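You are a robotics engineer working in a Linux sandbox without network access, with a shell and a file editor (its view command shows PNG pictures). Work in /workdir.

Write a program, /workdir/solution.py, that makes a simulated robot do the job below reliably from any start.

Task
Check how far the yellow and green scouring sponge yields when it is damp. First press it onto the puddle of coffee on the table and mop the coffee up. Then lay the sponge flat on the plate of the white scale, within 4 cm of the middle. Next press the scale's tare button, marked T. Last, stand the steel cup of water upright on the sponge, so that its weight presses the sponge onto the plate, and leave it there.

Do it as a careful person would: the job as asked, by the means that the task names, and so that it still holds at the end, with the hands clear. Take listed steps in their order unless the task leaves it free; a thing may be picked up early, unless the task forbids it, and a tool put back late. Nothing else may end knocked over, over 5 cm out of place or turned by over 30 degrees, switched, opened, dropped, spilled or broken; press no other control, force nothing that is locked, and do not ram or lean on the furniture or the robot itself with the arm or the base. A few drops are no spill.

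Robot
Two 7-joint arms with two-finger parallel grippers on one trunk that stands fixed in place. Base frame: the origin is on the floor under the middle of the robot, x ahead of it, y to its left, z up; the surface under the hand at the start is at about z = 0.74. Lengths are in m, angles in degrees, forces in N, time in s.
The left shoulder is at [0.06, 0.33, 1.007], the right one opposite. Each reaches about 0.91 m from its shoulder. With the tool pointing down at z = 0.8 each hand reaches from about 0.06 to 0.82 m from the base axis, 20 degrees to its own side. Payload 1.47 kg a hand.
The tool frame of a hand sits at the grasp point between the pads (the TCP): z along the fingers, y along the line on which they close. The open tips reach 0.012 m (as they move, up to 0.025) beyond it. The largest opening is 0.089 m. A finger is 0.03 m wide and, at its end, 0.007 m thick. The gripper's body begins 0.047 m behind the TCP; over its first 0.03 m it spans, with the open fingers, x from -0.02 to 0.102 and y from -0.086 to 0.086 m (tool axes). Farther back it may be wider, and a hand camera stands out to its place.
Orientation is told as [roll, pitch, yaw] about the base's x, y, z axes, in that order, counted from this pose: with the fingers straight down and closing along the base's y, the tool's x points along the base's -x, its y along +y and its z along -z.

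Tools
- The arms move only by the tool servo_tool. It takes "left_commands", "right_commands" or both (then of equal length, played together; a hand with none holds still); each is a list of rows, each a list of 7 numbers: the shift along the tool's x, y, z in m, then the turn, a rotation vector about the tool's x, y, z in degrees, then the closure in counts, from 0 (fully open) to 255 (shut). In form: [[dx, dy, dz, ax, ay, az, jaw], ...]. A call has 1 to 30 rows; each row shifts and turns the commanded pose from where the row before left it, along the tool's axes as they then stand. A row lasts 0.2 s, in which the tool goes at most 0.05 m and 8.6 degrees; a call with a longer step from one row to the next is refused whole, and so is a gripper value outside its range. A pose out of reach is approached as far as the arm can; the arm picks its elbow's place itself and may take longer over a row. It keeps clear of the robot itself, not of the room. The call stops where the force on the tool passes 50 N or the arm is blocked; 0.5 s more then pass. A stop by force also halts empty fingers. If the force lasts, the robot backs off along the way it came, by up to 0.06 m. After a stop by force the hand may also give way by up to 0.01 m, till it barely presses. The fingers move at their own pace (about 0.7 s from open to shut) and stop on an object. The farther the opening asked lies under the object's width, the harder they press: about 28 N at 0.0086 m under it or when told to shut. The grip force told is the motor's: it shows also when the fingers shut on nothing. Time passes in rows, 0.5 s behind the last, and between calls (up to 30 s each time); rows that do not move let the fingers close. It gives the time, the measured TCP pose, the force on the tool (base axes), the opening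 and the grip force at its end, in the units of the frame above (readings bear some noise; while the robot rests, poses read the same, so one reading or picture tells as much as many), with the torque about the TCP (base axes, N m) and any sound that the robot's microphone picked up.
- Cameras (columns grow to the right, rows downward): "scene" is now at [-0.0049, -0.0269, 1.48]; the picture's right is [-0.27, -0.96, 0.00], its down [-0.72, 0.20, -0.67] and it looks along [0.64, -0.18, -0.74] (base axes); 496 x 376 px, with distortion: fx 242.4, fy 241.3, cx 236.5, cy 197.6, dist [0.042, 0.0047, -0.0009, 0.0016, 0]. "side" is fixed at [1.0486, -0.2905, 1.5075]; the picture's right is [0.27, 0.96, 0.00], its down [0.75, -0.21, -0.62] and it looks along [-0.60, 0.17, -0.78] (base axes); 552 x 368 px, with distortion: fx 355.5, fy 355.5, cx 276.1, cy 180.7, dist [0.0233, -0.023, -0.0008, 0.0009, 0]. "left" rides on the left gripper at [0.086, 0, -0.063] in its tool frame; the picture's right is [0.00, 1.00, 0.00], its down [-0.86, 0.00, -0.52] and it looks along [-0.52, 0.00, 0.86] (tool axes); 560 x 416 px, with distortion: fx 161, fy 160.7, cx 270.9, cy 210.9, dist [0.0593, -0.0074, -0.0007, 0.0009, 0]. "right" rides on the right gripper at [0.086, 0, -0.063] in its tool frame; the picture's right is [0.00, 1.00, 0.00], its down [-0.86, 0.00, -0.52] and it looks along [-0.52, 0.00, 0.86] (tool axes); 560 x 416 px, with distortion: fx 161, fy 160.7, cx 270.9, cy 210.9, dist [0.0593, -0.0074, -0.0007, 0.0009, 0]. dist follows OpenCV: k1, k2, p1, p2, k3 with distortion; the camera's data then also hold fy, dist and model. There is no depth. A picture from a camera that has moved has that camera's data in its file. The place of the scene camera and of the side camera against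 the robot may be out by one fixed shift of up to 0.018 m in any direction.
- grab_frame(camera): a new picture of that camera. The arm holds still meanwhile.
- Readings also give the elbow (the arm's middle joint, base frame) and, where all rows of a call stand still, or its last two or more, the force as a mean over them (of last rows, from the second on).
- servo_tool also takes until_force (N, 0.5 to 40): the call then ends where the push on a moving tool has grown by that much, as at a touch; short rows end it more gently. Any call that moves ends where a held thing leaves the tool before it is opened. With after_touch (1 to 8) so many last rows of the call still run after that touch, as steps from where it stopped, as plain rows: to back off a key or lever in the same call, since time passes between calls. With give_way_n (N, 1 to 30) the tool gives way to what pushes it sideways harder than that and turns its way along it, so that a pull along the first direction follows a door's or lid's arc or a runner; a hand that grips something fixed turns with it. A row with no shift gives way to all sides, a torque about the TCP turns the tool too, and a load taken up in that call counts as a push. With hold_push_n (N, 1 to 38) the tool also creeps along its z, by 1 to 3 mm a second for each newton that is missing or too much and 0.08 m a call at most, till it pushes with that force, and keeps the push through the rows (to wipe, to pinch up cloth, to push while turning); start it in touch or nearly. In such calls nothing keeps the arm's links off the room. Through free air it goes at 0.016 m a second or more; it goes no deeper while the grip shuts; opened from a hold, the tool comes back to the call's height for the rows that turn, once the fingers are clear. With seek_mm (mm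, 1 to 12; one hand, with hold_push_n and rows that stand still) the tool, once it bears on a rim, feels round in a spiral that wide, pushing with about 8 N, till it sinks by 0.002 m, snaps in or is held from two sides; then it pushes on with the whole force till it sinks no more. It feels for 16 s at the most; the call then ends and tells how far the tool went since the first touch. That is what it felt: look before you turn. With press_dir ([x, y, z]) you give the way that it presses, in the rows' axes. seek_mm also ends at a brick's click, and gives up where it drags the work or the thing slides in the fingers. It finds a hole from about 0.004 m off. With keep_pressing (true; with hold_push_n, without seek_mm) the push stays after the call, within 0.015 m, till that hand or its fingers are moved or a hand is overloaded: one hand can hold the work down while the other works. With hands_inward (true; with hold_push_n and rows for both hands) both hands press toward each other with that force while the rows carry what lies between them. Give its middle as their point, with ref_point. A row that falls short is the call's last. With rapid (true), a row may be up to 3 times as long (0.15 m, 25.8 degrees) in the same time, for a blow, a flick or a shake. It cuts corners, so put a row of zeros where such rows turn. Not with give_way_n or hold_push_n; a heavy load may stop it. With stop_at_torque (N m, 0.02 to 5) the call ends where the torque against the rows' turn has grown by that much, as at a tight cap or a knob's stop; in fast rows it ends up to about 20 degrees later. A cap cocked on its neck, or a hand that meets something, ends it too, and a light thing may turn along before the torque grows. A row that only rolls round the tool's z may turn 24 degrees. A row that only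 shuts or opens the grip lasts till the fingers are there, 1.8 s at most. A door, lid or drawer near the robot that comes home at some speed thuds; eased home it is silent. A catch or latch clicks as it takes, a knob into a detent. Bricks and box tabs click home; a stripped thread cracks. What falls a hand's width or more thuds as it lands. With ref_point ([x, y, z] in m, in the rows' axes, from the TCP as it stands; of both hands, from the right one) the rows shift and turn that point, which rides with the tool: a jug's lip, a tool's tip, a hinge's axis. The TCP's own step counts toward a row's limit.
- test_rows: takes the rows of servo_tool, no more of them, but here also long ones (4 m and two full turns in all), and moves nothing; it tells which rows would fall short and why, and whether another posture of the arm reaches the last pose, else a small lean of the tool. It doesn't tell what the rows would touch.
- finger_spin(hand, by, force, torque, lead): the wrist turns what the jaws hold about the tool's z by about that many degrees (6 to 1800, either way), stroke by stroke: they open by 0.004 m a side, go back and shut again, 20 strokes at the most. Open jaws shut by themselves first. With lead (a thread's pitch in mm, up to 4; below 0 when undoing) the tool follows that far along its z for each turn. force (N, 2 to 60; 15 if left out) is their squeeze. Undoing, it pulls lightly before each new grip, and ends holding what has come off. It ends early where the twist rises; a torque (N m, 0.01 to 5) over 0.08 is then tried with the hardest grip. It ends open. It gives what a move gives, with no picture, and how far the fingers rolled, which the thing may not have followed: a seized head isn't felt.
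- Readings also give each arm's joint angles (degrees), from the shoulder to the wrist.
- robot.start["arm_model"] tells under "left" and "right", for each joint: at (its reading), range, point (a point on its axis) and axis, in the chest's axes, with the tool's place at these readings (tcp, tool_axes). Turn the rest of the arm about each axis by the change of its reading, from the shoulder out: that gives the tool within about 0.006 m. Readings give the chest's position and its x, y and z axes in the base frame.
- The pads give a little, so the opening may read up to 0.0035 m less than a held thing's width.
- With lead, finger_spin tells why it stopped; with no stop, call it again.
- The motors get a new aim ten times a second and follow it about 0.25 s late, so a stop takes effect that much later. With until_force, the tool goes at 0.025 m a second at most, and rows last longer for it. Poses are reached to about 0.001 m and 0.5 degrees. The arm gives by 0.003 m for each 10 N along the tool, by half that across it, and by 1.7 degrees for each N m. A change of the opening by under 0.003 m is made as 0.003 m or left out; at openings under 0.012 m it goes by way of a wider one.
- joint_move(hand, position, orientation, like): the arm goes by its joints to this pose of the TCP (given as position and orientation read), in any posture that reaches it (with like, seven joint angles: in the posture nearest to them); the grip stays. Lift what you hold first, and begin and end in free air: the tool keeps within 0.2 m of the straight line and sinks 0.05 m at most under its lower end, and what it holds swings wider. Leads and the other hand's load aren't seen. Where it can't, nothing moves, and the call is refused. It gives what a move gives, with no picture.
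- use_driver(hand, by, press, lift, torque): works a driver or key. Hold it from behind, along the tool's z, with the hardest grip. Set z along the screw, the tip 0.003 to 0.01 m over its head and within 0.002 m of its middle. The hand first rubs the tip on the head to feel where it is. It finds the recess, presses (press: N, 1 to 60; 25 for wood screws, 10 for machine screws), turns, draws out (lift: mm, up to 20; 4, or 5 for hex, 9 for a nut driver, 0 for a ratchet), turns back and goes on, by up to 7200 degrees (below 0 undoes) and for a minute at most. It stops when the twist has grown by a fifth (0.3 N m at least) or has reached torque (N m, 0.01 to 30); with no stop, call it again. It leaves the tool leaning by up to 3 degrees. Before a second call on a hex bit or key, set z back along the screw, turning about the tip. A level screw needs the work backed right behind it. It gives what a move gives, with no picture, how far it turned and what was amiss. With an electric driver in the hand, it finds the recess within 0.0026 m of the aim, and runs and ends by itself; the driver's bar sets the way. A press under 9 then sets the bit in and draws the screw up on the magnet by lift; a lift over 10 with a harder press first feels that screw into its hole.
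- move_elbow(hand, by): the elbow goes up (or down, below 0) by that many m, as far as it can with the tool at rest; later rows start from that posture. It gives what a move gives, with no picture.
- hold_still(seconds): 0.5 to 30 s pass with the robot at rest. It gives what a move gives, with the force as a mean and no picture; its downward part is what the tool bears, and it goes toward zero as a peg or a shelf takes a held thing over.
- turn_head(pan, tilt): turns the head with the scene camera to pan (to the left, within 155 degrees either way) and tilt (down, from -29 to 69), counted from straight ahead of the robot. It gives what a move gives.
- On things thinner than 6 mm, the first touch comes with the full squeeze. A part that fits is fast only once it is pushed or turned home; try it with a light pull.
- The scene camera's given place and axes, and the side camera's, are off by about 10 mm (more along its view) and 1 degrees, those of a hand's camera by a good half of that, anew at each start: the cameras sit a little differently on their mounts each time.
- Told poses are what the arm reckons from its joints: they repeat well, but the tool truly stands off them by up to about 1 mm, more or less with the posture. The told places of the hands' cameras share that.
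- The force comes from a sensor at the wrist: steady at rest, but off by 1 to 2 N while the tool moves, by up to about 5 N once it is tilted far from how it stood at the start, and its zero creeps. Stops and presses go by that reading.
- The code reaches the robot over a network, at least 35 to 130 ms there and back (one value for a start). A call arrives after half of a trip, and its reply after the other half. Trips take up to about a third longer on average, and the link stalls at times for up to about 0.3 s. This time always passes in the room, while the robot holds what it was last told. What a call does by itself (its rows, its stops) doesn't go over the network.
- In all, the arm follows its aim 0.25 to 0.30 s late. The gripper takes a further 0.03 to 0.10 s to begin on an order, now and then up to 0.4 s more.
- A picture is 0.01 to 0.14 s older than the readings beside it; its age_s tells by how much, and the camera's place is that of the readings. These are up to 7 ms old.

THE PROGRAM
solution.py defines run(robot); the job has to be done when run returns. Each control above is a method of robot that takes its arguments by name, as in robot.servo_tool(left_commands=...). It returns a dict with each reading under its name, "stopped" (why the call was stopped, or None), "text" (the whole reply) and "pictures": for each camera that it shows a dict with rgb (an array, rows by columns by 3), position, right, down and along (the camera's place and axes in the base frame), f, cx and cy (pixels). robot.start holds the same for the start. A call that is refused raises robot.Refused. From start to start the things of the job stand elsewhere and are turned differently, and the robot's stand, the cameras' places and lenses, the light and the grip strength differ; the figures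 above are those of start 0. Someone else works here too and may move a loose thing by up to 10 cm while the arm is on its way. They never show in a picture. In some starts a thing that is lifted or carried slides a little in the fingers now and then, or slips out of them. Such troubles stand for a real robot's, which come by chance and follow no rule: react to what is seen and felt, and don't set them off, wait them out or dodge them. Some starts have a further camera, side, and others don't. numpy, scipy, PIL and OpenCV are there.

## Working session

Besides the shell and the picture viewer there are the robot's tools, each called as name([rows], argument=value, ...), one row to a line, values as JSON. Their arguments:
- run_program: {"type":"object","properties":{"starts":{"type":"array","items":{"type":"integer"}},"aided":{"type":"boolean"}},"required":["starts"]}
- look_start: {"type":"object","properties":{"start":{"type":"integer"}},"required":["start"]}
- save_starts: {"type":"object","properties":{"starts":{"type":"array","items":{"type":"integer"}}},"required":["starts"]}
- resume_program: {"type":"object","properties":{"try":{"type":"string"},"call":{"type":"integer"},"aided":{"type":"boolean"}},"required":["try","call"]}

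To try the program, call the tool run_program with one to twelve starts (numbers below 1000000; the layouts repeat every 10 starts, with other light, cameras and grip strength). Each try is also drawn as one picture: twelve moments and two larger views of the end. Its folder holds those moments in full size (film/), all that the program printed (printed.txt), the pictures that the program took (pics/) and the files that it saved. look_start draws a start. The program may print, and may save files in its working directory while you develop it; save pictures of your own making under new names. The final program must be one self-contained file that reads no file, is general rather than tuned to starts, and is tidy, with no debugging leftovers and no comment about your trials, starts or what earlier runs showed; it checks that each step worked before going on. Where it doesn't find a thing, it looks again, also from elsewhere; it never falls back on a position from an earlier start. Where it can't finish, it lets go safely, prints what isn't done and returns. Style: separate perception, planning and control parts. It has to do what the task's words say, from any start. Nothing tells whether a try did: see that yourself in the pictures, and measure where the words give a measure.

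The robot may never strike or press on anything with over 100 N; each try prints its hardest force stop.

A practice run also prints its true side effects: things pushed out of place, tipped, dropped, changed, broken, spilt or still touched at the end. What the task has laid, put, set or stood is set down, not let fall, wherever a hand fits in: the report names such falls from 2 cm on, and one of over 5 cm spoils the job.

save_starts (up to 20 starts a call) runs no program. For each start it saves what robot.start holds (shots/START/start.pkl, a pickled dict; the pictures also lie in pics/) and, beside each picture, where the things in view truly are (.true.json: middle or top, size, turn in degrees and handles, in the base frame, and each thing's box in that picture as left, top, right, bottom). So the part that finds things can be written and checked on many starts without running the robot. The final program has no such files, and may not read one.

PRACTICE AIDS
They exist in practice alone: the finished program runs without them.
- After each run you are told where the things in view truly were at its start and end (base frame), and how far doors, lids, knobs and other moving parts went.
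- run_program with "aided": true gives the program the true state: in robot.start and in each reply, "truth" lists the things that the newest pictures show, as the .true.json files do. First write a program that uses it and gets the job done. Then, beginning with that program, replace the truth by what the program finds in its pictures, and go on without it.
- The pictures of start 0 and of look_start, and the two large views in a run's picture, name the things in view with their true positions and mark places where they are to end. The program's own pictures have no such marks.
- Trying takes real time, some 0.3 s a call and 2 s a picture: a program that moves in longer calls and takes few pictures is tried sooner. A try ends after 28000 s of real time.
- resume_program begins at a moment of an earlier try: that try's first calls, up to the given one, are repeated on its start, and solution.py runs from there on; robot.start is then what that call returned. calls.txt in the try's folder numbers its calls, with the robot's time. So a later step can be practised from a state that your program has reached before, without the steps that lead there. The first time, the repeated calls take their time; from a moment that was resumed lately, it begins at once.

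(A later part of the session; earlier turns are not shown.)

run_program(starts=[7,2,3,4,6,8,9], aided=true)

```text
start 7: the program ran to its end; ended at 181 s after 107 calls; force stops 0; side effects: none; picture: runs/010_start7/film.png
truly, at the start (base frame, m): sponge middle [0.748, 0.098, 0.756]; packing scale pan top [0.848, -0.09, 0.758], turned -90.0 degrees; packing scale tare button middle [0.744, -0.145, 0.759], slid to -0.0 (shut 0.0, open 0.002); steel cup middle [0.85, -0.3, 0.787], turned -90.0 degrees; white kettle lid middle [0.653, -0.371, 0.963], turned to -0.0 degrees (shut 0.0, open 82.0); white kettle middle [0.627, -0.361, 0.862], turned 160.0 degrees; white kettle switch middle [0.638, -0.262, 0.786], turned to 0.0 degrees (shut 0.0, open 14.0); kettle base middle [0.657, -0.371, 0.759], turned 160.0 degrees
truly, at the end (base frame, m): sponge middle [0.848, -0.09, 0.774]; packing scale pan top [0.848, -0.09, 0.758], turned -90.0 degrees; packing scale tare button middle [0.744, -0.145, 0.759], slid to -0.0 (shut 0.0, open 0.002); steel cup middle [0.849, -0.089, 0.829], turned -130.0 degrees; white kettle lid middle [0.653, -0.371, 0.963], turned to -0.0 degrees (shut 0.0, open 82.0); white kettle switch middle [0.638, -0.262, 0.786], turned to 0.0 degrees (shut 0.0, open 14.0)
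truly, parts that move: packing scale tare button slides from 0 (shut) to 2 (open) mm: -0 at the start, -0 to 1.5 on the way, -0 at the end; white kettle lid turns from 0 (shut) to 82 (open) degrees: -0 at the start, -0 to -0 on the way, -0 at the end; white kettle switch turns from 0 (shut) to 14 (open) degrees: 0 at the start, 0 to 0 on the way, 0 at the end
Setback: stopped in row 14 (right hand): the held thing left the tool; the commanded pose is now the measured one
All done.

start 2: the program ran to its end; ended at 149 s after 82 calls; force stops 0; side effects: none; picture: runs/010_start2/film.png
truly, at the start (base frame, m): sponge middle [0.429, -0.076, 0.756]; packing scale pan top [0.798, -0.09, 0.758], turned -90.0 degrees; packing scale tare button middle [0.694, -0.145, 0.759], slid to -0.0 (shut 0.0, open 0.002); steel cup middle [0.8, -0.3, 0.787], turned -90.0 degrees; white kettle lid middle [0.603, -0.371, 0.963], turned to -0.0 degrees (shut 0.0, open 82.0); white kettle middle [0.577, -0.361, 0.862], turned 160.0 degrees; white kettle switch middle [0.588, -0.262, 0.786], turned to 0.0 degrees (shut 0.0, open 14.0); kettle base middle [0.607, -0.371, 0.759], turned 160.0 degrees; wicker tray middle [0.67, -0.365, 0.767], turned -90.0 degrees; kettle base cord middle [0.698, -0.499, 0.824]; kettle base plug middle [0.75, -0.538, 0.93], turned 180.0 degrees; polishing pad middle [0.79, 0.08, 0.757], turned -90.0 degrees; packing scale middle [0.78, -0.09, 0.749], turned -90.0 degrees
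truly, at the end (base frame, m): sponge middle [0.801, -0.09, 0.774]; packing scale pan top [0.798, -0.09, 0.758], turned -90.0 degrees; packing scale tare button middle [0.694, -0.145, 0.759], slid to -0.0 (shut 0.0, open 0.002); steel cup middle [0.803, -0.091, 0.829], turned -58.0 degrees; white kettle lid middle [0.603, -0.371, 0.963], turned to -0.0 degrees (shut 0.0, open 82.0); white kettle switch middle [0.588, -0.262, 0.786], turned to 0.0 degrees (shut 0.0, open 14.0); white kettle middle [0.577, -0.361, 0.862], turned 160.0 degrees
truly, parts that move: packing scale tare button slides from 0 (shut) to 2 (open) mm: -0 at the start, -0 to 1.5 on the way, -0 at the end; white kettle lid turns from 0 (shut) to 82 (open) degrees: -0 at the start, -0 to -0 on the way, -0 at the end; white kettle switch turns from 0 (shut) to 14 (open) degrees: 0 at the start, 0 to 0 on the way, 0 at the end
All done.

start 3: the program ran to its end; ended at 142 s after 82 calls; force stops 0; side effects: none; picture: runs/010_start3/film.png
truly, at the start (base frame, m): sponge middle [0.437, 0.005, 0.756]; packing scale pan top [0.798, -0.09, 0.758], turned -90.0 degrees; packing scale tare button middle [0.694, -0.145, 0.759], slid to -0.0 (shut 0.0, open 0.002); steel cup middle [0.8, -0.3, 0.787], turned -90.0 degrees; white kettle lid middle [0.603, -0.37, 0.963], turned to -0.0 degrees (shut 0.0, open 82.0); white kettle middle [0.577, -0.36, 0.862], turned 160.0 degrees; white kettle switch middle [0.588, -0.261, 0.786], turned to 0.0 degrees (shut 0.0, open 14.0); kettle base middle [0.607, -0.371, 0.759], turned 160.0 degrees; wicker tray middle [0.67, -0.365, 0.767], turned -90.0 degrees; polishing pad middle [0.79, 0.08, 0.757], turned -90.0 degrees
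truly, at the end (base frame, m): sponge middle [0.801, -0.091, 0.774]; packing scale pan top [0.798, -0.09, 0.758], turned -90.0 degrees; packing scale tare button middle [0.694, -0.145, 0.759], slid to -0.0 (shut 0.0, open 0.002); steel cup middle [0.799, -0.095, 0.829], turned -59.0 degrees; white kettle lid middle [0.603, -0.37, 0.963], turned to -0.0 degrees (shut 0.0, open 82.0); white kettle switch middle [0.588, -0.261, 0.786], turned to 0.0 degrees (shut 0.0, open 14.0); white kettle middle [0.577, -0.36, 0.862], turned 160.0 degrees
truly, parts that move: packing scale tare button slides from 0 (shut) to 2 (open) mm: -0 at the start, -0 to 1.5 on the way, -0 at the end; white kettle lid turns from 0 (shut) to 82 (open) degrees: -0 at the start, -0 to -0 on the way, -0 at the end; white kettle switch turns from 0 (shut) to 14 (open) degrees: 0 at the start, 0 to 0 on the way, 0 at the end
All done.

start 4: the program ran to its end; ended at 148 s after 82 calls; force stops 0; side effects: none; picture: runs/010_start4/film.png
truly, at the start (base frame, m): sponge middle [0.577, -0.147, 0.756]; packing scale pan top [0.798, -0.09, 0.758], turned -90.0 degrees; packing scale tare button middle [0.694, -0.145, 0.759], slid to -0.0 (shut 0.0, open 0.002); steel cup middle [0.8, -0.3, 0.787], turned -90.0 degrees; white kettle lid middle [0.603, -0.37, 0.963], turned to -0.0 degrees (shut 0.0, open 82.0); white kettle middle [0.577, -0.36, 0.862], turned 160.0 degrees; white kettle switch middle [0.588, -0.261, 0.786], turned to 0.0 degrees (shut 0.0, open 14.0); kettle base middle [0.607, -0.371, 0.759], turned 160.0 degrees; wicker tray middle [0.67, -0.365, 0.767], turned -90.0 degrees; kettle base cord middle [0.698, -0.498, 0.824]; kettle base plug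 middle [0.75, -0.538, 0.93], turned -180.0 degrees; polishing pad middle [0.79, 0.08, 0.757], turned -90.0 degrees
truly, at the end (base frame, m): sponge middle [0.798, -0.091, 0.774]; packing scale pan top [0.798, -0.09, 0.758], turned -90.0 degrees; packing scale tare button middle [0.694, -0.145, 0.759], slid to -0.0 (shut 0.0, open 0.002); steel cup middle [0.801, -0.094, 0.829], turned -58.0 degrees; white kettle lid middle [0.603, -0.37, 0.963], turned to -0.0 degrees (shut 0.0, open 82.0); white kettle switch middle [0.588, -0.261, 0.786], turned to 0.0 degrees (shut 0.0, open 14.0); white kettle middle [0.577, -0.36, 0.862], turned 160.0 degrees
truly, parts that move: packing scale tare button slides from 0 (shut) to 2 (open) mm: -0 at the start, -0 to 1.5 on the way, -0 at the end; white kettle lid turns from 0 (shut) to 82 (open) degrees: -0 at the start, -0 to -0 on the way, -0 at the end; white kettle switch turns from 0 (shut) to 14 (open) degrees: 0 at the start, 0 to 0 on the way, 0 at the end
All done.

start 6: the program ran to its end; ended at 144 s after 82 calls; force stops 0; side effects: none; picture: runs/010_start6/film.png
truly, at the start (base frame, m): sponge middle [0.557, -0.128, 0.756]; packing scale pan top [0.848, -0.09, 0.758], turned -90.0 degrees; packing scale tare button middle [0.744, -0.145, 0.759], slid to -0.0 (shut 0.0, open 0.002); steel cup middle [0.85, -0.3, 0.787], turned -90.0 degrees; white kettle lid middle [0.653, -0.371, 0.963], turned to -0.0 degrees (shut 0.0, open 82.0); white kettle middle [0.627, -0.361, 0.862], turned 160.0 degrees; white kettle switch middle [0.638, -0.262, 0.786], turned to 0.0 degrees (shut 0.0, open 14.0); kettle base middle [0.657, -0.371, 0.759], turned 160.0 degrees; wicker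 tray middle [0.72, -0.365, 0.767], turned -90.0 degrees
truly, at the end (base frame, m): sponge middle [0.85, -0.089, 0.774]; packing scale pan top [0.848, -0.09, 0.758], turned -90.0 degrees; packing scale tare button middle [0.744, -0.145, 0.759], slid to -0.0 (shut 0.0, open 0.002); steel cup middle [0.853, -0.092, 0.829], turned -59.0 degrees; white kettle lid middle [0.653, -0.371, 0.963], turned to -0.0 degrees (shut 0.0, open 82.0); white kettle switch middle [0.638, -0.262, 0.786], turned to 0.0 degrees (shut 0.0, open 14.0)
truly, parts that move: packing scale tare button slides from 0 (shut) to 2 (open) mm: -0 at the start, -0 to 1.7 on the way, -0 at the end; white kettle lid turns from 0 (shut) to 82 (open) degrees: -0 at the start, -0 to -0 on the way, -0 at the end; white kettle switch turns from 0 (shut) to 14 (open) degrees: 0 at the start, 0 to 0 on the way, 0 at the end
All done.

start 8: the program ran to its end; ended at 186 s after 118 calls; force stops 0; side effects: none; picture: runs/010_start8/film.png
truly, at the start (base frame, m): sponge middle [0.443, -0.077, 0.756]; packing scale pan top [0.798, -0.09, 0.758], turned -90.0 degrees; packing scale tare button middle [0.694, -0.145, 0.759], slid to -0.0 (shut 0.0, open 0.002); steel cup middle [0.8, -0.3, 0.787], turned -90.0 degrees; white kettle lid middle [0.603, -0.371, 0.963], turned to -0.0 degrees (shut 0.0, open 82.0); white kettle middle [0.577, -0.361, 0.862], turned 160.0 degrees; white kettle switch middle [0.588, -0.262, 0.786], turned to 0.0 degrees (shut 0.0, open 14.0); kettle base middle [0.607, -0.371, 0.759], turned 160.0 degrees; wicker tray middle [0.67, -0.365, 0.767], turned -90.0 degrees
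truly, at the end (base frame, m): sponge middle [0.795, -0.092, 0.774]; packing scale pan top [0.798, -0.09, 0.758], turned -90.0 degrees; packing scale tare button middle [0.694, -0.145, 0.759], slid to 0.0002 (shut 0.0, open 0.002); steel cup middle [0.714, -0.127, 0.798], turned -96.0 degrees; white kettle lid middle [0.603, -0.371, 0.963], turned to -0.0 degrees (shut 0.0, open 82.0); white kettle middle [0.577, -0.361, 0.862], turned 160.0 degrees; white kettle switch middle [0.588, -0.262, 0.786], turned to 0.0 degrees (shut 0.0, open 14.0); kettle base middle [0.607, -0.371, 0.759], turned 160.0 degrees; kettle base plug middle [0.75, -0.538, 0.93], turned 180.0 degrees
truly, parts that move: packing scale tare button slides from 0 (shut) to 2 (open) mm: -0 at the start, -0 to 1.4 on the way, 0.2 at the end; white kettle lid turns from 0 (shut) to 82 (open) degrees: -0 at the start, -0 to -0 on the way, -0 at the end; white kettle switch turns from 0 (shut) to 14 (open) degrees: 0 at the start, 0 to 0 on the way, 0 at the end
Setback: stopped in row 15 (right hand): the held thing left the tool; the commanded pose is now the measured one
Stopping: can't find the cup
Not done: standing the cup on the sponge.

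start 9: the program ran to its end; ended at 148 s after 81 calls; force stops 0; side effects: none; picture: runs/010_start9/film.png
truly, at the start (base frame, m): sponge middle [0.429, 0.018, 0.756]; packing scale pan top [0.798, -0.09, 0.758], turned -90.0 degrees; packing scale tare button middle [0.694, -0.145, 0.759], slid to -0.0 (shut 0.0, open 0.002); steel cup middle [0.8, -0.3, 0.787], turned -90.0 degrees; white kettle lid middle [0.603, -0.371, 0.963], turned to -0.0 degrees (shut 0.0, open 82.0); white kettle middle [0.577, -0.361, 0.862], turned 160.0 degrees; white kettle switch middle [0.588, -0.262, 0.786], turned to 0.0 degrees (shut 0.0, open 14.0); kettle base middle [0.607, -0.371, 0.759], turned 160.0 degrees; wicker tray middle [0.67, -0.365, 0.767], turned -90.0 degrees; kettle base cord middle [0.698, -0.499, 0.824]; kettle base plug middle [0.75, -0.538, 0.93], turned 180.0 degrees; packing scale middle [0.78, -0.09, 0.749], turned -90.0 degrees
truly, at the end (base frame, m): sponge middle [0.798, -0.091, 0.774]; packing scale pan top [0.798, -0.09, 0.758], turned -90.0 degrees; packing scale tare button middle [0.694, -0.145, 0.759], slid to -0.0 (shut 0.0, open 0.002); steel cup middle [0.801, -0.088, 0.829], turned -41.0 degrees; white kettle lid middle [0.603, -0.371, 0.963], turned to -0.0 degrees (shut 0.0, open 82.0); white kettle switch middle [0.588, -0.262, 0.786], turned to 0.0 degrees (shut 0.0, open 14.0); white kettle middle [0.577, -0.361, 0.862], turned 160.0 degrees
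truly, parts that move: packing scale tare button slides from 0 (shut) to 2 (open) mm: -0 at the start, -0 to 1.4 on the way, -0 at the end; white kettle lid turns from 0 (shut) to 82 (open) degrees: -0 at the start, -0 to -0 on the way, -0 at the end; white kettle switch turns from 0 (shut) to 14 (open) degrees: 0 at the start, 0 to 0 on the way, 0 at the end
All done.
```

```bash
cd /workdir; cat > dev/lg.sh <<'E'
#!/bin/sh
# lg.sh run pattern before after
sed -e 's/ q \[[^]]*\]//' -e 's/stopped in row \([0-9]*\) (right hand): the force on the tool changed.*/FORCE@\1/' -e 's/ [a-z_]*\/\([a-z_]*\/[a-z_]*\) / \1 /' /workdir/runs/$1/log.txt | grep -B$3 -A$4 -- "$2" | cut -c1-${5:-190}
E
chmod +x dev/lg.sh; dev/lg.sh 010_start7 "PRINT Setback" 11 16; echo; dev/lg.sh 010_start8 "PRINT Setback" 12 22; grep -h measure_slide runs/010*/log.txt | tr -d '\n'
```

```text
61 look 15 grasp_by_sight/look sponge=[0.848, -0.09, 0.774] steel cup=[0.85, -0.3, 0.787]
     find_cup -> [0.8501, -0.2988, 0.826]
62 servo sink_onto/go r t 108.3 p [0.8524, -0.3003, 0.8043] o [-0.2, 34.8, 135.0] F [-0.5, -1.9, 1.2] w 0.0889 g 0.0 
63 look 16 grasp_by_sight/look sponge=[0.848, -0.09, 0.774] steel cup=[0.85, -0.3, 0.787]
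     find_cup -> [0.8504, -0.2996, 0.826]
64 servo move_cup/set_opening r t 109.6 p [0.8524, -0.3003, 0.8045] o [-0.2, 34.8, 135.0] F [-0.7, -2.1, 1.5] w 0.0749 g 0.0 
65 servo move_cup/set_opening r t 110.6 p [0.8526, -0.2999, 0.8044] o [-0.3, 34.8, 134.9] F [0.1, -1.3, 1.4] w 0.0733 g 27.3 
66 servo move_cup/go r t 113.3 p [0.8524, -0.302, 0.8816] o [0.2, 35.1, 134.8] F [-0.2, -1.7, -0.1] w 0.0733 g 27.2 
67 look 17 check_cup/look sponge=[0.848, -0.09, 0.774] steel cup=[0.85, -0.302, 0.865]
     measure_slide -> -0.002
68 servo carry_cup/go r t 116.8 p [0.8191, -0.242, 0.881] o [0.3, 35.3, 150.7] F [-0.4, -1.5, 1.4] w 0.0567 g 0.0 stopped in row 14 (right hand): the held thing left the tool; the commanded 
PRINT Setback: stopped in row 14 (right hand): the held thing left the tool; the commanded pose is now the measured one
69 servo let_go/set_opening r t 117.7 p [0.8191, -0.2418, 0.8813] o [0.2, 35.3, 150.7] F [-0.2, -1.9, 1.5] w 0.0608 g 0.1 
70 servo let_go/set_opening r t 119.2 p [0.8191, -0.2418, 0.8812] o [0.2, 35.3, 150.7] F [-0.2, -1.6, 1.5] w 0.0889 g 0.1 
71 servo back_off/rise_to r t 120.4 p [0.8186, -0.242, 0.9311] o [0.3, 35.2, 150.7] F [-0.1, -1.9, 1.6] w 0.0889 g 0.1 
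72 joint look_round/swing r t 122.6 p [0.4884, -0.0411, 1.117] o [-0.1, 29.2, -146.1] F [0.0, -0.4, 1.5] w 0.0889 g 0.1 
73 servo look_round/go r t 123.7 p [0.4503, -0.05, 1.084] o [0.1, 24.9, -149.7] F [-0.4, -0.7, 1.1] w 0.0889 g 0.1 
74 look 18 look_round/look sponge=[0.848, -0.09, 0.774] steel cup=[0.842, -0.321, 0.787]
75 servo look_round/go r t 125.8 p [0.6009, 0.0594, 1.0817] o [0.1, 29.9, -115.1] F [-0.4, 0.5, 1.6] w 0.0889 g 0.0 
76 look 19 look_round/look sponge=[0.848, -0.09, 0.774] steel cup=[0.842, -0.321, 0.787]
77 servo look_round/go r t 128.4 p [0.6792, -0.0998, 1.0866] o [0.1, 50.0, -169.8] F [-0.8, -0.6, 3.2] w 0.0889 g 0.1 
78 look 20 look_round/look sponge=[0.848, -0.09, 0.774] steel cup=[0.842, -0.321, 0.787]
79 servo look_round/go r t 130.6 p [0.5999, -0.1502, 1.0924] o [-0.2, 5.1, -170.3] F [-0.4, -1.0, 0.3] w 0.0889 g 0.1 
80 look 21 look_round/look sponge=[0.848, -0.09, 0.774] steel cup=[0.842, -0.321, 0.787]
81 servo look_round/go r t 133.0 p [0.6201, -0.24, 1.099] o [-0.1, 24.9, 140.0] F [-0.3, -1.4, 0.8] w 0.0889 g 0.1 
82 look 22 look_round/look sponge=[0.848, -0.09, 0.774] steel cup=[0.842, -0.321, 0.787]
     find_scale -> [0.8296, -0.0896, 0.7581] 0.0
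     find_sponge -> [0.8463, -0.0894, 0.79] -2.3

     find_cup -> [0.8018, -0.3024, 0.826]
61 servo sink_onto/go r t 108.3 p [0.803, -0.3044, 0.8045] o [-0.3, 34.7, 134.8] F [0.6, 0.5, -0.1] w 0.0888 g 0.0 
62 look 16 grasp_by_sight/look sponge=[0.795, -0.092, 0.774] steel cup=[0.8, -0.3, 0.787]
     find_cup -> [0.8015, -0.3059, 0.826]
63 servo sink_onto/go r t 109.3 p [0.8035, -0.3075, 0.8037] o [0.2, 35.0, 135.1] F [0.5, 0.3, 0.0] w 0.0888 g 0.1 
64 servo move_cup/set_opening r t 110.4 p [0.8035, -0.3076, 0.8039] o [0.2, 35.0, 135.1] F [0.5, 0.5, -0.1] w 0.0748 g 0.4 
65 servo move_cup/set_opening r t 111.5 p [0.8036, -0.3077, 0.8036] o [0.1, 35.0, 135.0] F [0.9, 0.6, -0.3] w 0.0729 g 26.6 
66 servo move_cup/go r t 114.1 p [0.8038, -0.3072, 0.8822] o [0.2, 35.0, 135.1] F [0.3, 0.6, -2.0] w 0.0721 g 26.7 
67 look 17 check_cup/look sponge=[0.795, -0.092, 0.774] steel cup=[0.797, -0.302, 0.866]
     measure_slide -> -0.004
68 servo carry_cup/go r t 120.9 p [0.7423, -0.1743, 0.8821] o [-0.3, 35.0, 153.2] F [0.5, -0.2, -2.2] w 0.0721 g 27.2 
69 servo carry_cup/go r t 124.3 p [0.7129, -0.1083, 0.8825] o [-0.2, 35.5, 162.2] F [0.5, 0.2, 0.0] w 0.0567 g 0.1 stopped in row 15 (right hand): the held thing left the tool; the commanded
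PRINT Setback: stopped in row 15 (right hand): the held thing left the tool; the commanded pose is now the measured one
70 servo let_go/set_opening r t 125.8 p [0.7133, -0.1082, 0.8825] o [-0.2, 35.4, 162.2] F [0.6, -0.1, -0.1] w 0.0608 g 0.0 
71 servo let_go/set_opening r t 126.8 p [0.7134, -0.1082, 0.8825] o [-0.2, 35.4, 162.2] F [0.6, -0.1, -0.2] w 0.0888 g 0.1 
72 servo back_off/rise_to r t 128.1 p [0.7133, -0.1084, 0.9322] o [-0.2, 35.4, 162.2] F [0.6, 0.3, -0.5] w 0.0888 g 0.1 
73 joint look_round/swing r t 130.2 p [0.4886, -0.0408, 1.1179] o [-0.1, 29.2, -146.1] F [0.2, -0.4, -0.1] w 0.0888 g 0.1 
74 servo look_round/go r t 131.2 p [0.4499, -0.05, 1.0837] o [0.1, 25.0, -150.1] F [0.2, 0.1, -0.1] w 0.0888 g 0.0 
75 look 18 look_round/look sponge=[0.795, -0.092, 0.774] steel cup=[0.714, -0.127, 0.798]
76 servo look_round/go r t 133.4 p [0.5993, 0.0604, 1.0786] o [-0.2, 29.8, -114.8] F [0.7, -0.4, -0.3] w 0.0888 g 0.1 
77 look 19 look_round/look sponge=[0.795, -0.092, 0.774] steel cup=[0.714, -0.127, 0.798]
78 servo look_round/go r t 136.0 p [0.6802, -0.0999, 1.0886] o [-0.3, 50.3, -170.3] F [0.4, 0.2, -0.3] w 0.0888 g 0.2 
79 look 20 look_round/look sponge=[0.795, -0.092, 0.774] steel cup=[0.714, -0.127, 0.798]
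80 servo look_round/go r t 138.3 p [0.5996, -0.1505, 1.0921] o [-0.1, 4.9, -170.0] F [0.5, 0.3, -0.2] w 0.0888 g 0.1 
81 look 21 look_round/look sponge=[0.795, -0.092, 0.774] steel cup=[0.714, -0.127, 0.798]
82 servo look_round/go r t 140.7 p [0.6198, -0.2398, 1.1002] o [0.1, 25.2, 139.9] F [0.3, 0.8, -0.5] w 0.0888 g 0.0 
83 look 22 look_round/look sponge=[0.795, -0.092, 0.774] steel cup=[0.714, -0.127, 0.798]
     find_scale -> [0.7805, -0.0924, 0.7579] -0.2
     find_sponge -> [0.7906, -0.0962, 0.79] -1.9
     find_cup -> None
     locate_cup -> None
84 joint look_round/swing r t 144.1 p [0.4885, -0.0404, 1.1173] o [0.1, 29.1, -146.1] F [0.4, -0.1, -0.2] w 0.0888 g 0.0 
85 servo look_round/go r t 146.0 p [0.421, -0.1506, 1.0922] o [-0.3, 19.9, 179.9] F [0.5, 0.2, -0.4] w 0.0888 g 0.1 
86 look 23 look_round/look sponge=[0.795, -0.092, 0.774] steel cup=[0.714, -0.127, 0.798]
87 servo look_round/go r t 148.5 p [0.4984, 0.1009, 1.0786] o [0.1, 14.6, -149.9] F [0.2, 0.1, -0.5] w 0.0888 g 0.1 
     measure_slide -> -0.002     measure_slide -> -0.004     measure_slide -> -0.002     measure_slide -> -0.002     measure_slide -> -0.002     measure_slide -> 0.0     measure_slide -> -0.002     measure_slide -> -0.002     measure_slide -> -0.002     measure_slide -> -0.002     measure_slide -> 0.0     measure_slide -> -0.004     measure_slide -> 0.0     measure_slide -> -0.002
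```

View /workdir/runs/010_start8/film.png

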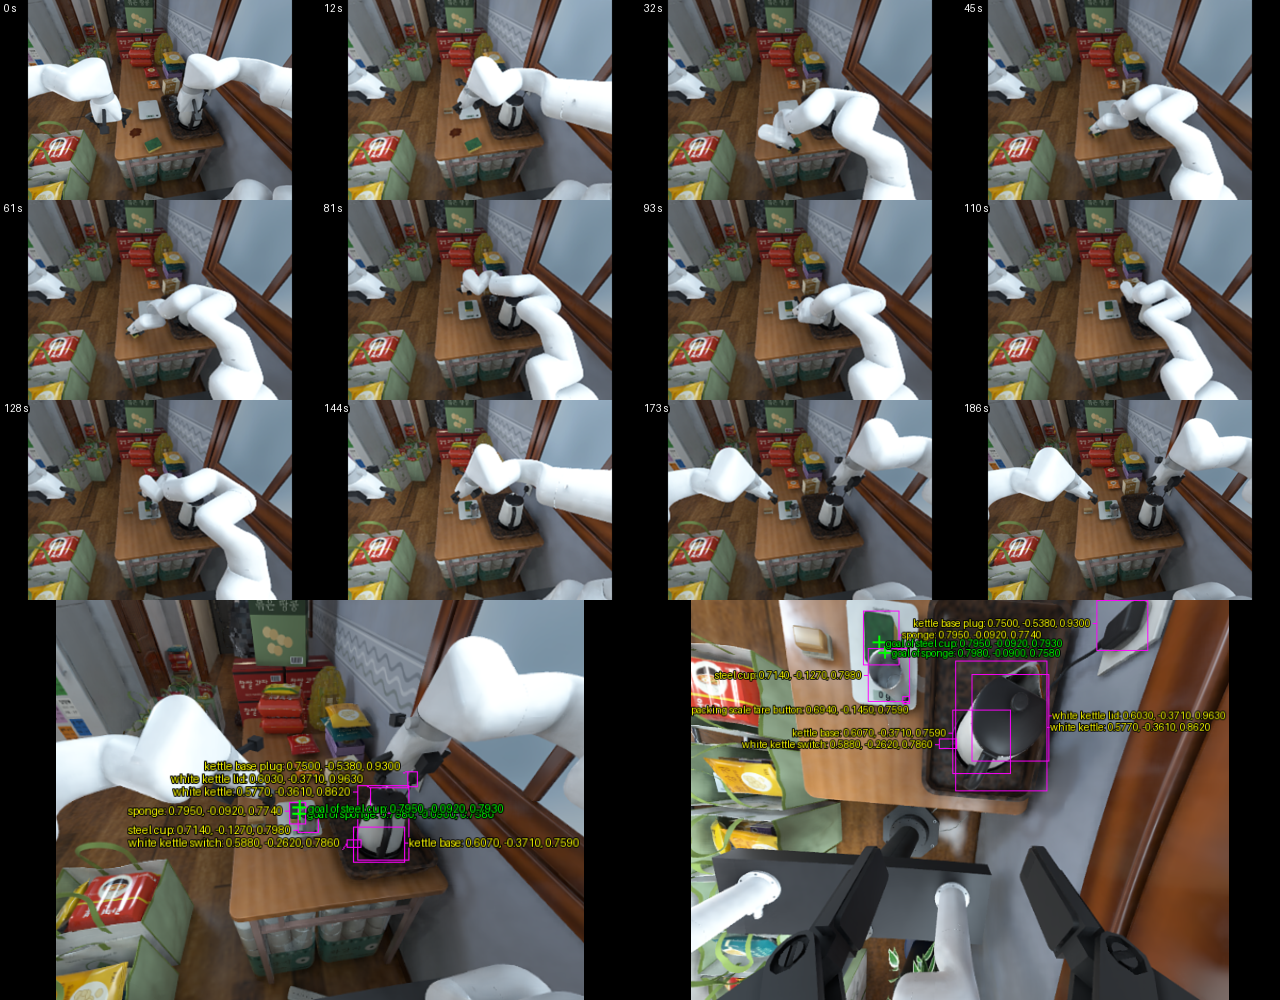

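```bash
cd /workdir && ls && ls parts dev runs && wc -l parts/* && cat build.sh && cat parts/a_head* parts/b_geom* parts/c_cam*
```

```text
__pycache__
build.sh
dev
parts
pics
runs
shots
solution.py
start0
dev:
base.py
cal.py
debug_tail.py
e1.py
e2.py
e3.py
e4.py
e5.py
k1.py
k2.py
lg.sh
load.py
m2.py
mont.py
mounts.pkl
ov.py
s0.png
s1.png
s2.png
s3.png
s4.png
s5.png
s6.png
s7.png
s8.png
s9.png
scenes.png
sides.png
summ.py
t1.py
t2.py
t3.py
t4.py
t5.py
t6.py
t7.py
t8.py
v.png
view.py
vv.py

parts:
a_head.py
b_geom.py
c_cam.py
d_see.py
e_plan.py
f_ctl.py

runs:
002_start2
003_start2
004_start0
005_start0
006_start10
007_start0
007_start1
007_start15
007_start17
007_start2
007_start3
007_start4
007_start5
007_start6
007_start7
007_start8
007_start9
008_start0
009_start1
009_start5
009_start7
010_start2
010_start3
010_start4
010_start6
010_start7
010_start8
010_start9
   32 parts/a_head.py
   59 parts/b_geom.py
  140 parts/c_cam.py
  335 parts/d_see.py
  231 parts/e_plan.py
  493 parts/f_ctl.py
 1290 total
#!/bin/sh
cd /workdir; if [ "$1" = final ]; then cat parts/*.py > solution.py; else cat parts/*.py dev/debug_tail.py > solution.py; fi; python3 -m py_compile solution.py && wc -l solution.py
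"""Mop up the coffee with the sponge, lay the sponge on the scale, tare, and stand the cup on it.

Perception measures the things in pictures, mostly those of the hand cameras. Planning plays
paths on a model of the arm and picks those that keep clear of the room. Control carries them
out, and checks each step by sight or feel before the next one begins.
"""
from dataclasses import dataclass, replace
from itertools import product

import cv2
import numpy as np
from scipy.optimize import least_squares
from scipy.spatial.distance import cdist
from scipy.spatial.transform import Rotation

# ======================================================================================
# Sizes of the things and of the gripper (m)
# ======================================================================================
SPONGE_LENGTH, SPONGE_WIDTH, SPONGE_HEIGHT = 0.096, 0.065, 0.032
SCALE_LENGTH, SCALE_WIDTH, SCALE_HEIGHT = 0.22, 0.17, 0.018
PLATE_SETBACK, PANEL_SETBACK = 0.018, -0.086    # from the scale's middle, away from its display
BUTTON_ASIDE, BUTTON_RADIUS, BUTTON_HEIGHT = -0.055, 0.009, 0.003
CUP_RADIUS, CUP_HEIGHT = 0.036, 0.078
TRAY_FLOOR_HEIGHT, TRAY_RIM_HEIGHT = 0.008, 0.055
KETTLE_HEIGHT = 0.22                            # of its lid's edge over the table
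KETTLE_GAUGE_TO_HANDLE = 100                    # degrees round its axis
ROUGH_TABLE_HEIGHT = 0.74
WORK_AREA, WORK_SPAN = (0.62, -0.05), 0.42      # the middle and half the side of what the arms can reach

FULL_OPENING = 0.089
UP = np.array([0.0, 0.0, 1.0])
FINGERS_DOWN = np.diag([-1.0, 1.0, -1.0])


# ======================================================================================
# Geometry
# ======================================================================================
@dataclass
class Pose:
    position: np.ndarray
    axes: np.ndarray    # the tool's x, y and z as columns

    def raised(self, rise):
        return Pose(self.position + rise * UP, self.axes)


def unit(degrees):
    """The level unit vector with this heading."""
    return np.array([np.cos(np.radians(degrees)), np.sin(np.radians(degrees)), 0.0])


def heading_of(vector):
    return float(np.degrees(np.arctan2(vector[1], vector[0])))


def wrap(degrees, period=360.0):
    return (degrees + period / 2) % period - period / 2


def at_height(point, z):
    return np.array([point[0], point[1], z], float)


def level_distance(a, b):
    return float(np.hypot(a[0] - b[0], a[1] - b[1]))


def turn_about(axis, degrees):
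    return Rotation.from_euler(axis, degrees, degrees=True).as_matrix()


def leaning(heading, lean):
    """Tool axes with the fingers leaning from straight down toward `heading`, the camera on top."""
    return turn_about("z", heading) @ turn_about("y", -lean) @ turn_about("z", 180) @ FINGERS_DOWN


def axes_from_reading(orientation):
    return turn_about("xyz", orientation) @ FINGERS_DOWN


def reading_from_axes(axes):
    return Rotation.from_matrix(axes @ FINGERS_DOWN).as_euler("xyz", degrees=True)


def box_corners(xs, ys, zs):
    return np.array([(x, y, z) for x in xs for y in ys for z in zs], float)


def finger_reach(opening):
    """How far the finger tips stand beyond the TCP at this opening."""
    return 0.025 - 0.013 * (opening / FULL_OPENING) ** 2


# ======================================================================================
# Perception: pictures
# ======================================================================================
class View:
    """A picture with its camera. `mount` corrects the told pose: shift and turn in camera axes."""

    def __init__(self, picture, mount=None, hand=None):
        self.rgb = np.ascontiguousarray(picture["rgb"])
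        self.lens = np.array([[picture["f"], 0, picture["cx"]],
                              [0, picture.get("fy", picture["f"]), picture["cy"]],
                              [0, 0, 1]], float)
        self.dist = np.array(picture.get("dist", np.zeros(5)), float)
        self.told_position = np.array(picture["position"], float)
        told_axes = np.array([picture["right"], picture["down"], picture["along"]], float).T
        self.told_axes = Rotation.from_matrix(told_axes).as_matrix()
        self.hand = hand
        self.set_mount(np.zeros(6) if mount is None else mount)

    def pose_with(self, mount):
        return (self.told_position + self.told_axes @ mount[:3],
                self.told_axes @ Rotation.from_rotvec(mount[3:]).as_matrix())

    def set_mount(self, mount):
        self.position, self.axes = self.pose_with(mount)
        self.open = np.full(self.rgb.shape[:2], 255, np.uint8)
        if self.hand is not None:
            self._mask_gripper(*self.hand)

    def _mask_gripper(self, position, axes, opening, fingers=True):
        half, tip = opening / 2, finger_reach(opening)
        parts = [box_corners((-0.02, 0.03), (-0.06, 0.06), (-0.055, -0.046))]
        for side in (1, -1) if fingers else ():
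            finger = box_corners((-0.016, 0.016), (side * (half - 0.002), side * (half + 0.011)),
                                 (tip - 0.05, tip + 0.002))
            knuckle = box_corners((-0.018, 0.02), (side * (half - 0.003), side * (half + 0.027)),
                                  (tip - 0.055, tip - 0.037))
            root = box_corners((-0.018, 0.022), (side * 0.02, side * (half + 0.045)), (-0.062, -0.05))
            parts += [finger, np.vstack([knuckle, root])]
        for part in parts:
            self.hide(position + part @ axes.T)

    def hide(self, points):
        """Blank out the convex body with these corners."""
        pixels, _ = self.project(points)
        cv2.fillConvexPoly(self.open, cv2.convexHull(np.round(pixels).astype(np.int32)), 0)

    def project(self, points):
        """Pixels of base-frame points, and which of them lie in front of the lens."""
        local = (np.asarray(points, float) - self.position) @ self.axes
        depth = local[..., 2]
        x, y = (local[..., i] / np.maximum(depth, 1e-3) for i in (0, 1))
        ahead = (depth > 1e-3) & (x * x + y * y < 5.0)
        r2 = np.minimum(x * x + y * y, 5.0)
        k1, k2, p1, p2, k3 = self.dist
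        radial = 1 + r2 * (k1 + r2 * (k2 + r2 * k3))
        u = x * radial + 2 * p1 * x * y + p2 * (r2 + 2 * x * x)
        v = y * radial + p1 * (r2 + 2 * y * y) + 2 * p2 * x * y
        pixels = np.stack([u * self.lens[0, 0] + self.lens[0, 2], v * self.lens[1, 1] + self.lens[1, 2]], -1)
        return np.clip(pixels, -4000, 4000), ahead

    def directions(self, pixels):
        """Camera-frame directions, at depth 1, of these pixels."""
        flat = cv2.undistortPointsIter(np.reshape(pixels, (-1, 1, 2)).astype(float), self.lens, self.dist,
                                       None, None, (3, 30, 1e-7)).reshape(-1, 2)
        return np.c_[flat, np.ones(len(flat))]

    def sample(self, points):
        """Colours at a 2-D array of base-frame points, and which of these are in plain view."""
        pixels, ahead = self.project(points)
        pixels = pixels.astype(np.float32)
        colours = cv2.remap(self.rgb, pixels, None, cv2.INTER_LINEAR, borderMode=cv2.BORDER_REPLICATE)
        seen = ahead & (cv2.remap(self.open, pixels, None, cv2.INTER_NEAREST) > 0)
        return colours.astype(np.float32), seen


class Chart:
    """A level grid over which pictures are laid flat: rows run along `heading`, columns to its left."""

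    def __init__(self, centre, length, width, step, heading=0.0):
        self.centre, self.step, self.heading = np.array(centre, float), step, heading
        self.middle = np.array([round(length / 2 / step), round(width / 2 / step)])
        self.shape = tuple(2 * self.middle + 1)
        self.points = self.point(*np.indices(self.shape))

    def point(self, row, column):
        ahead = (np.asarray(row)[..., None] - self.middle[0]) * self.step
        left = (np.asarray(column)[..., None] - self.middle[1]) * self.step
        return self.centre + ahead * unit(self.heading) + left * unit(self.heading + 90)

    def cell(self, points):
        offset = np.asarray(points) - self.centre
        return np.stack([offset @ unit(self.heading), offset @ unit(self.heading + 90)], -1) / self.step + self.middle

    def picture(self, views):
        """Colours and visibility of the cells; the median over several views drops glare and tall things."""
        colours, seen = map(np.array, zip(*(view.sample(self.points) for view in views)))
        if len(views) == 1:
            return colours[0], seen[0]
        count = seen.sum(0)
        ranked = np.sort(np.where(seen[..., None], colours, 255.0), axis=0)
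        rank = np.maximum(count - 1, 0) // 2
        return np.take_along_axis(ranked, rank[None, ..., None], 0)[0], count > 0


def calibrate_mount(views):
    """How a hand camera truly sits, from features matched between pictures taken at several poses."""
    sift, matcher = cv2.SIFT_create(contrastThreshold=0.015, enable_precise_upscale=True), cv2.BFMatcher()
    features = []
    for view in views:
        keys, descriptors = sift.detectAndCompute(cv2.cvtColor(view.rgb, cv2.COLOR_RGB2GRAY), view.open)
        features.append((np.array([key.pt for key in keys]), descriptors))
    pairs = []
    for i, (pixels_i, descriptors_i) in enumerate(features):
        for j, (pixels_j, descriptors_j) in enumerate(features[:i]):
            if min(len(pixels_i), len(pixels_j)) < 2:
                continue
            matches = [(a.queryIdx, a.trainIdx) for a, b in matcher.knnMatch(descriptors_i, descriptors_j, k=2)
                       if a.distance < 0.75 * b.distance
                       and np.linalg.norm(pixels_i[a.queryIdx] - pixels_j[a.trainIdx]) > 4]
            if matches:
                in_i, in_j = np.array(matches).T
                pairs.append((i, j, views[i].directions(pixels_i[in_i]), views[j].directions(pixels_j[in_j])))
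    if not pairs:
        return None

    def epipolar_pixels(mount):
        poses, errors = [view.pose_with(mount) for view in views], []
        for i, j, a, b in pairs:
            essential = poses[i][1].T @ np.cross(np.eye(3), poses[j][0] - poses[i][0]) @ poses[j][1]
            line_a, line_b = b @ essential.T, a @ essential
            errors.append((a * line_a).sum(1) / np.sqrt((line_a[:, :2] ** 2 + line_b[:, :2] ** 2).sum(1) + 1e-12))
        return np.concatenate(errors) * views[0].lens[0, 0]

    mount, spread = np.zeros(6), np.array([0.01] * 3 + [0.02] * 3)
    for tolerance in (2.0, 0.7, 0.3):
        mount = least_squares(lambda m: np.r_[epipolar_pixels(m) / tolerance, m / spread], mount,
                              loss="cauchy", x_scale=spread).x
    return mount if (np.abs(epipolar_pixels(mount)) < 1).sum() >= 60 else None
```

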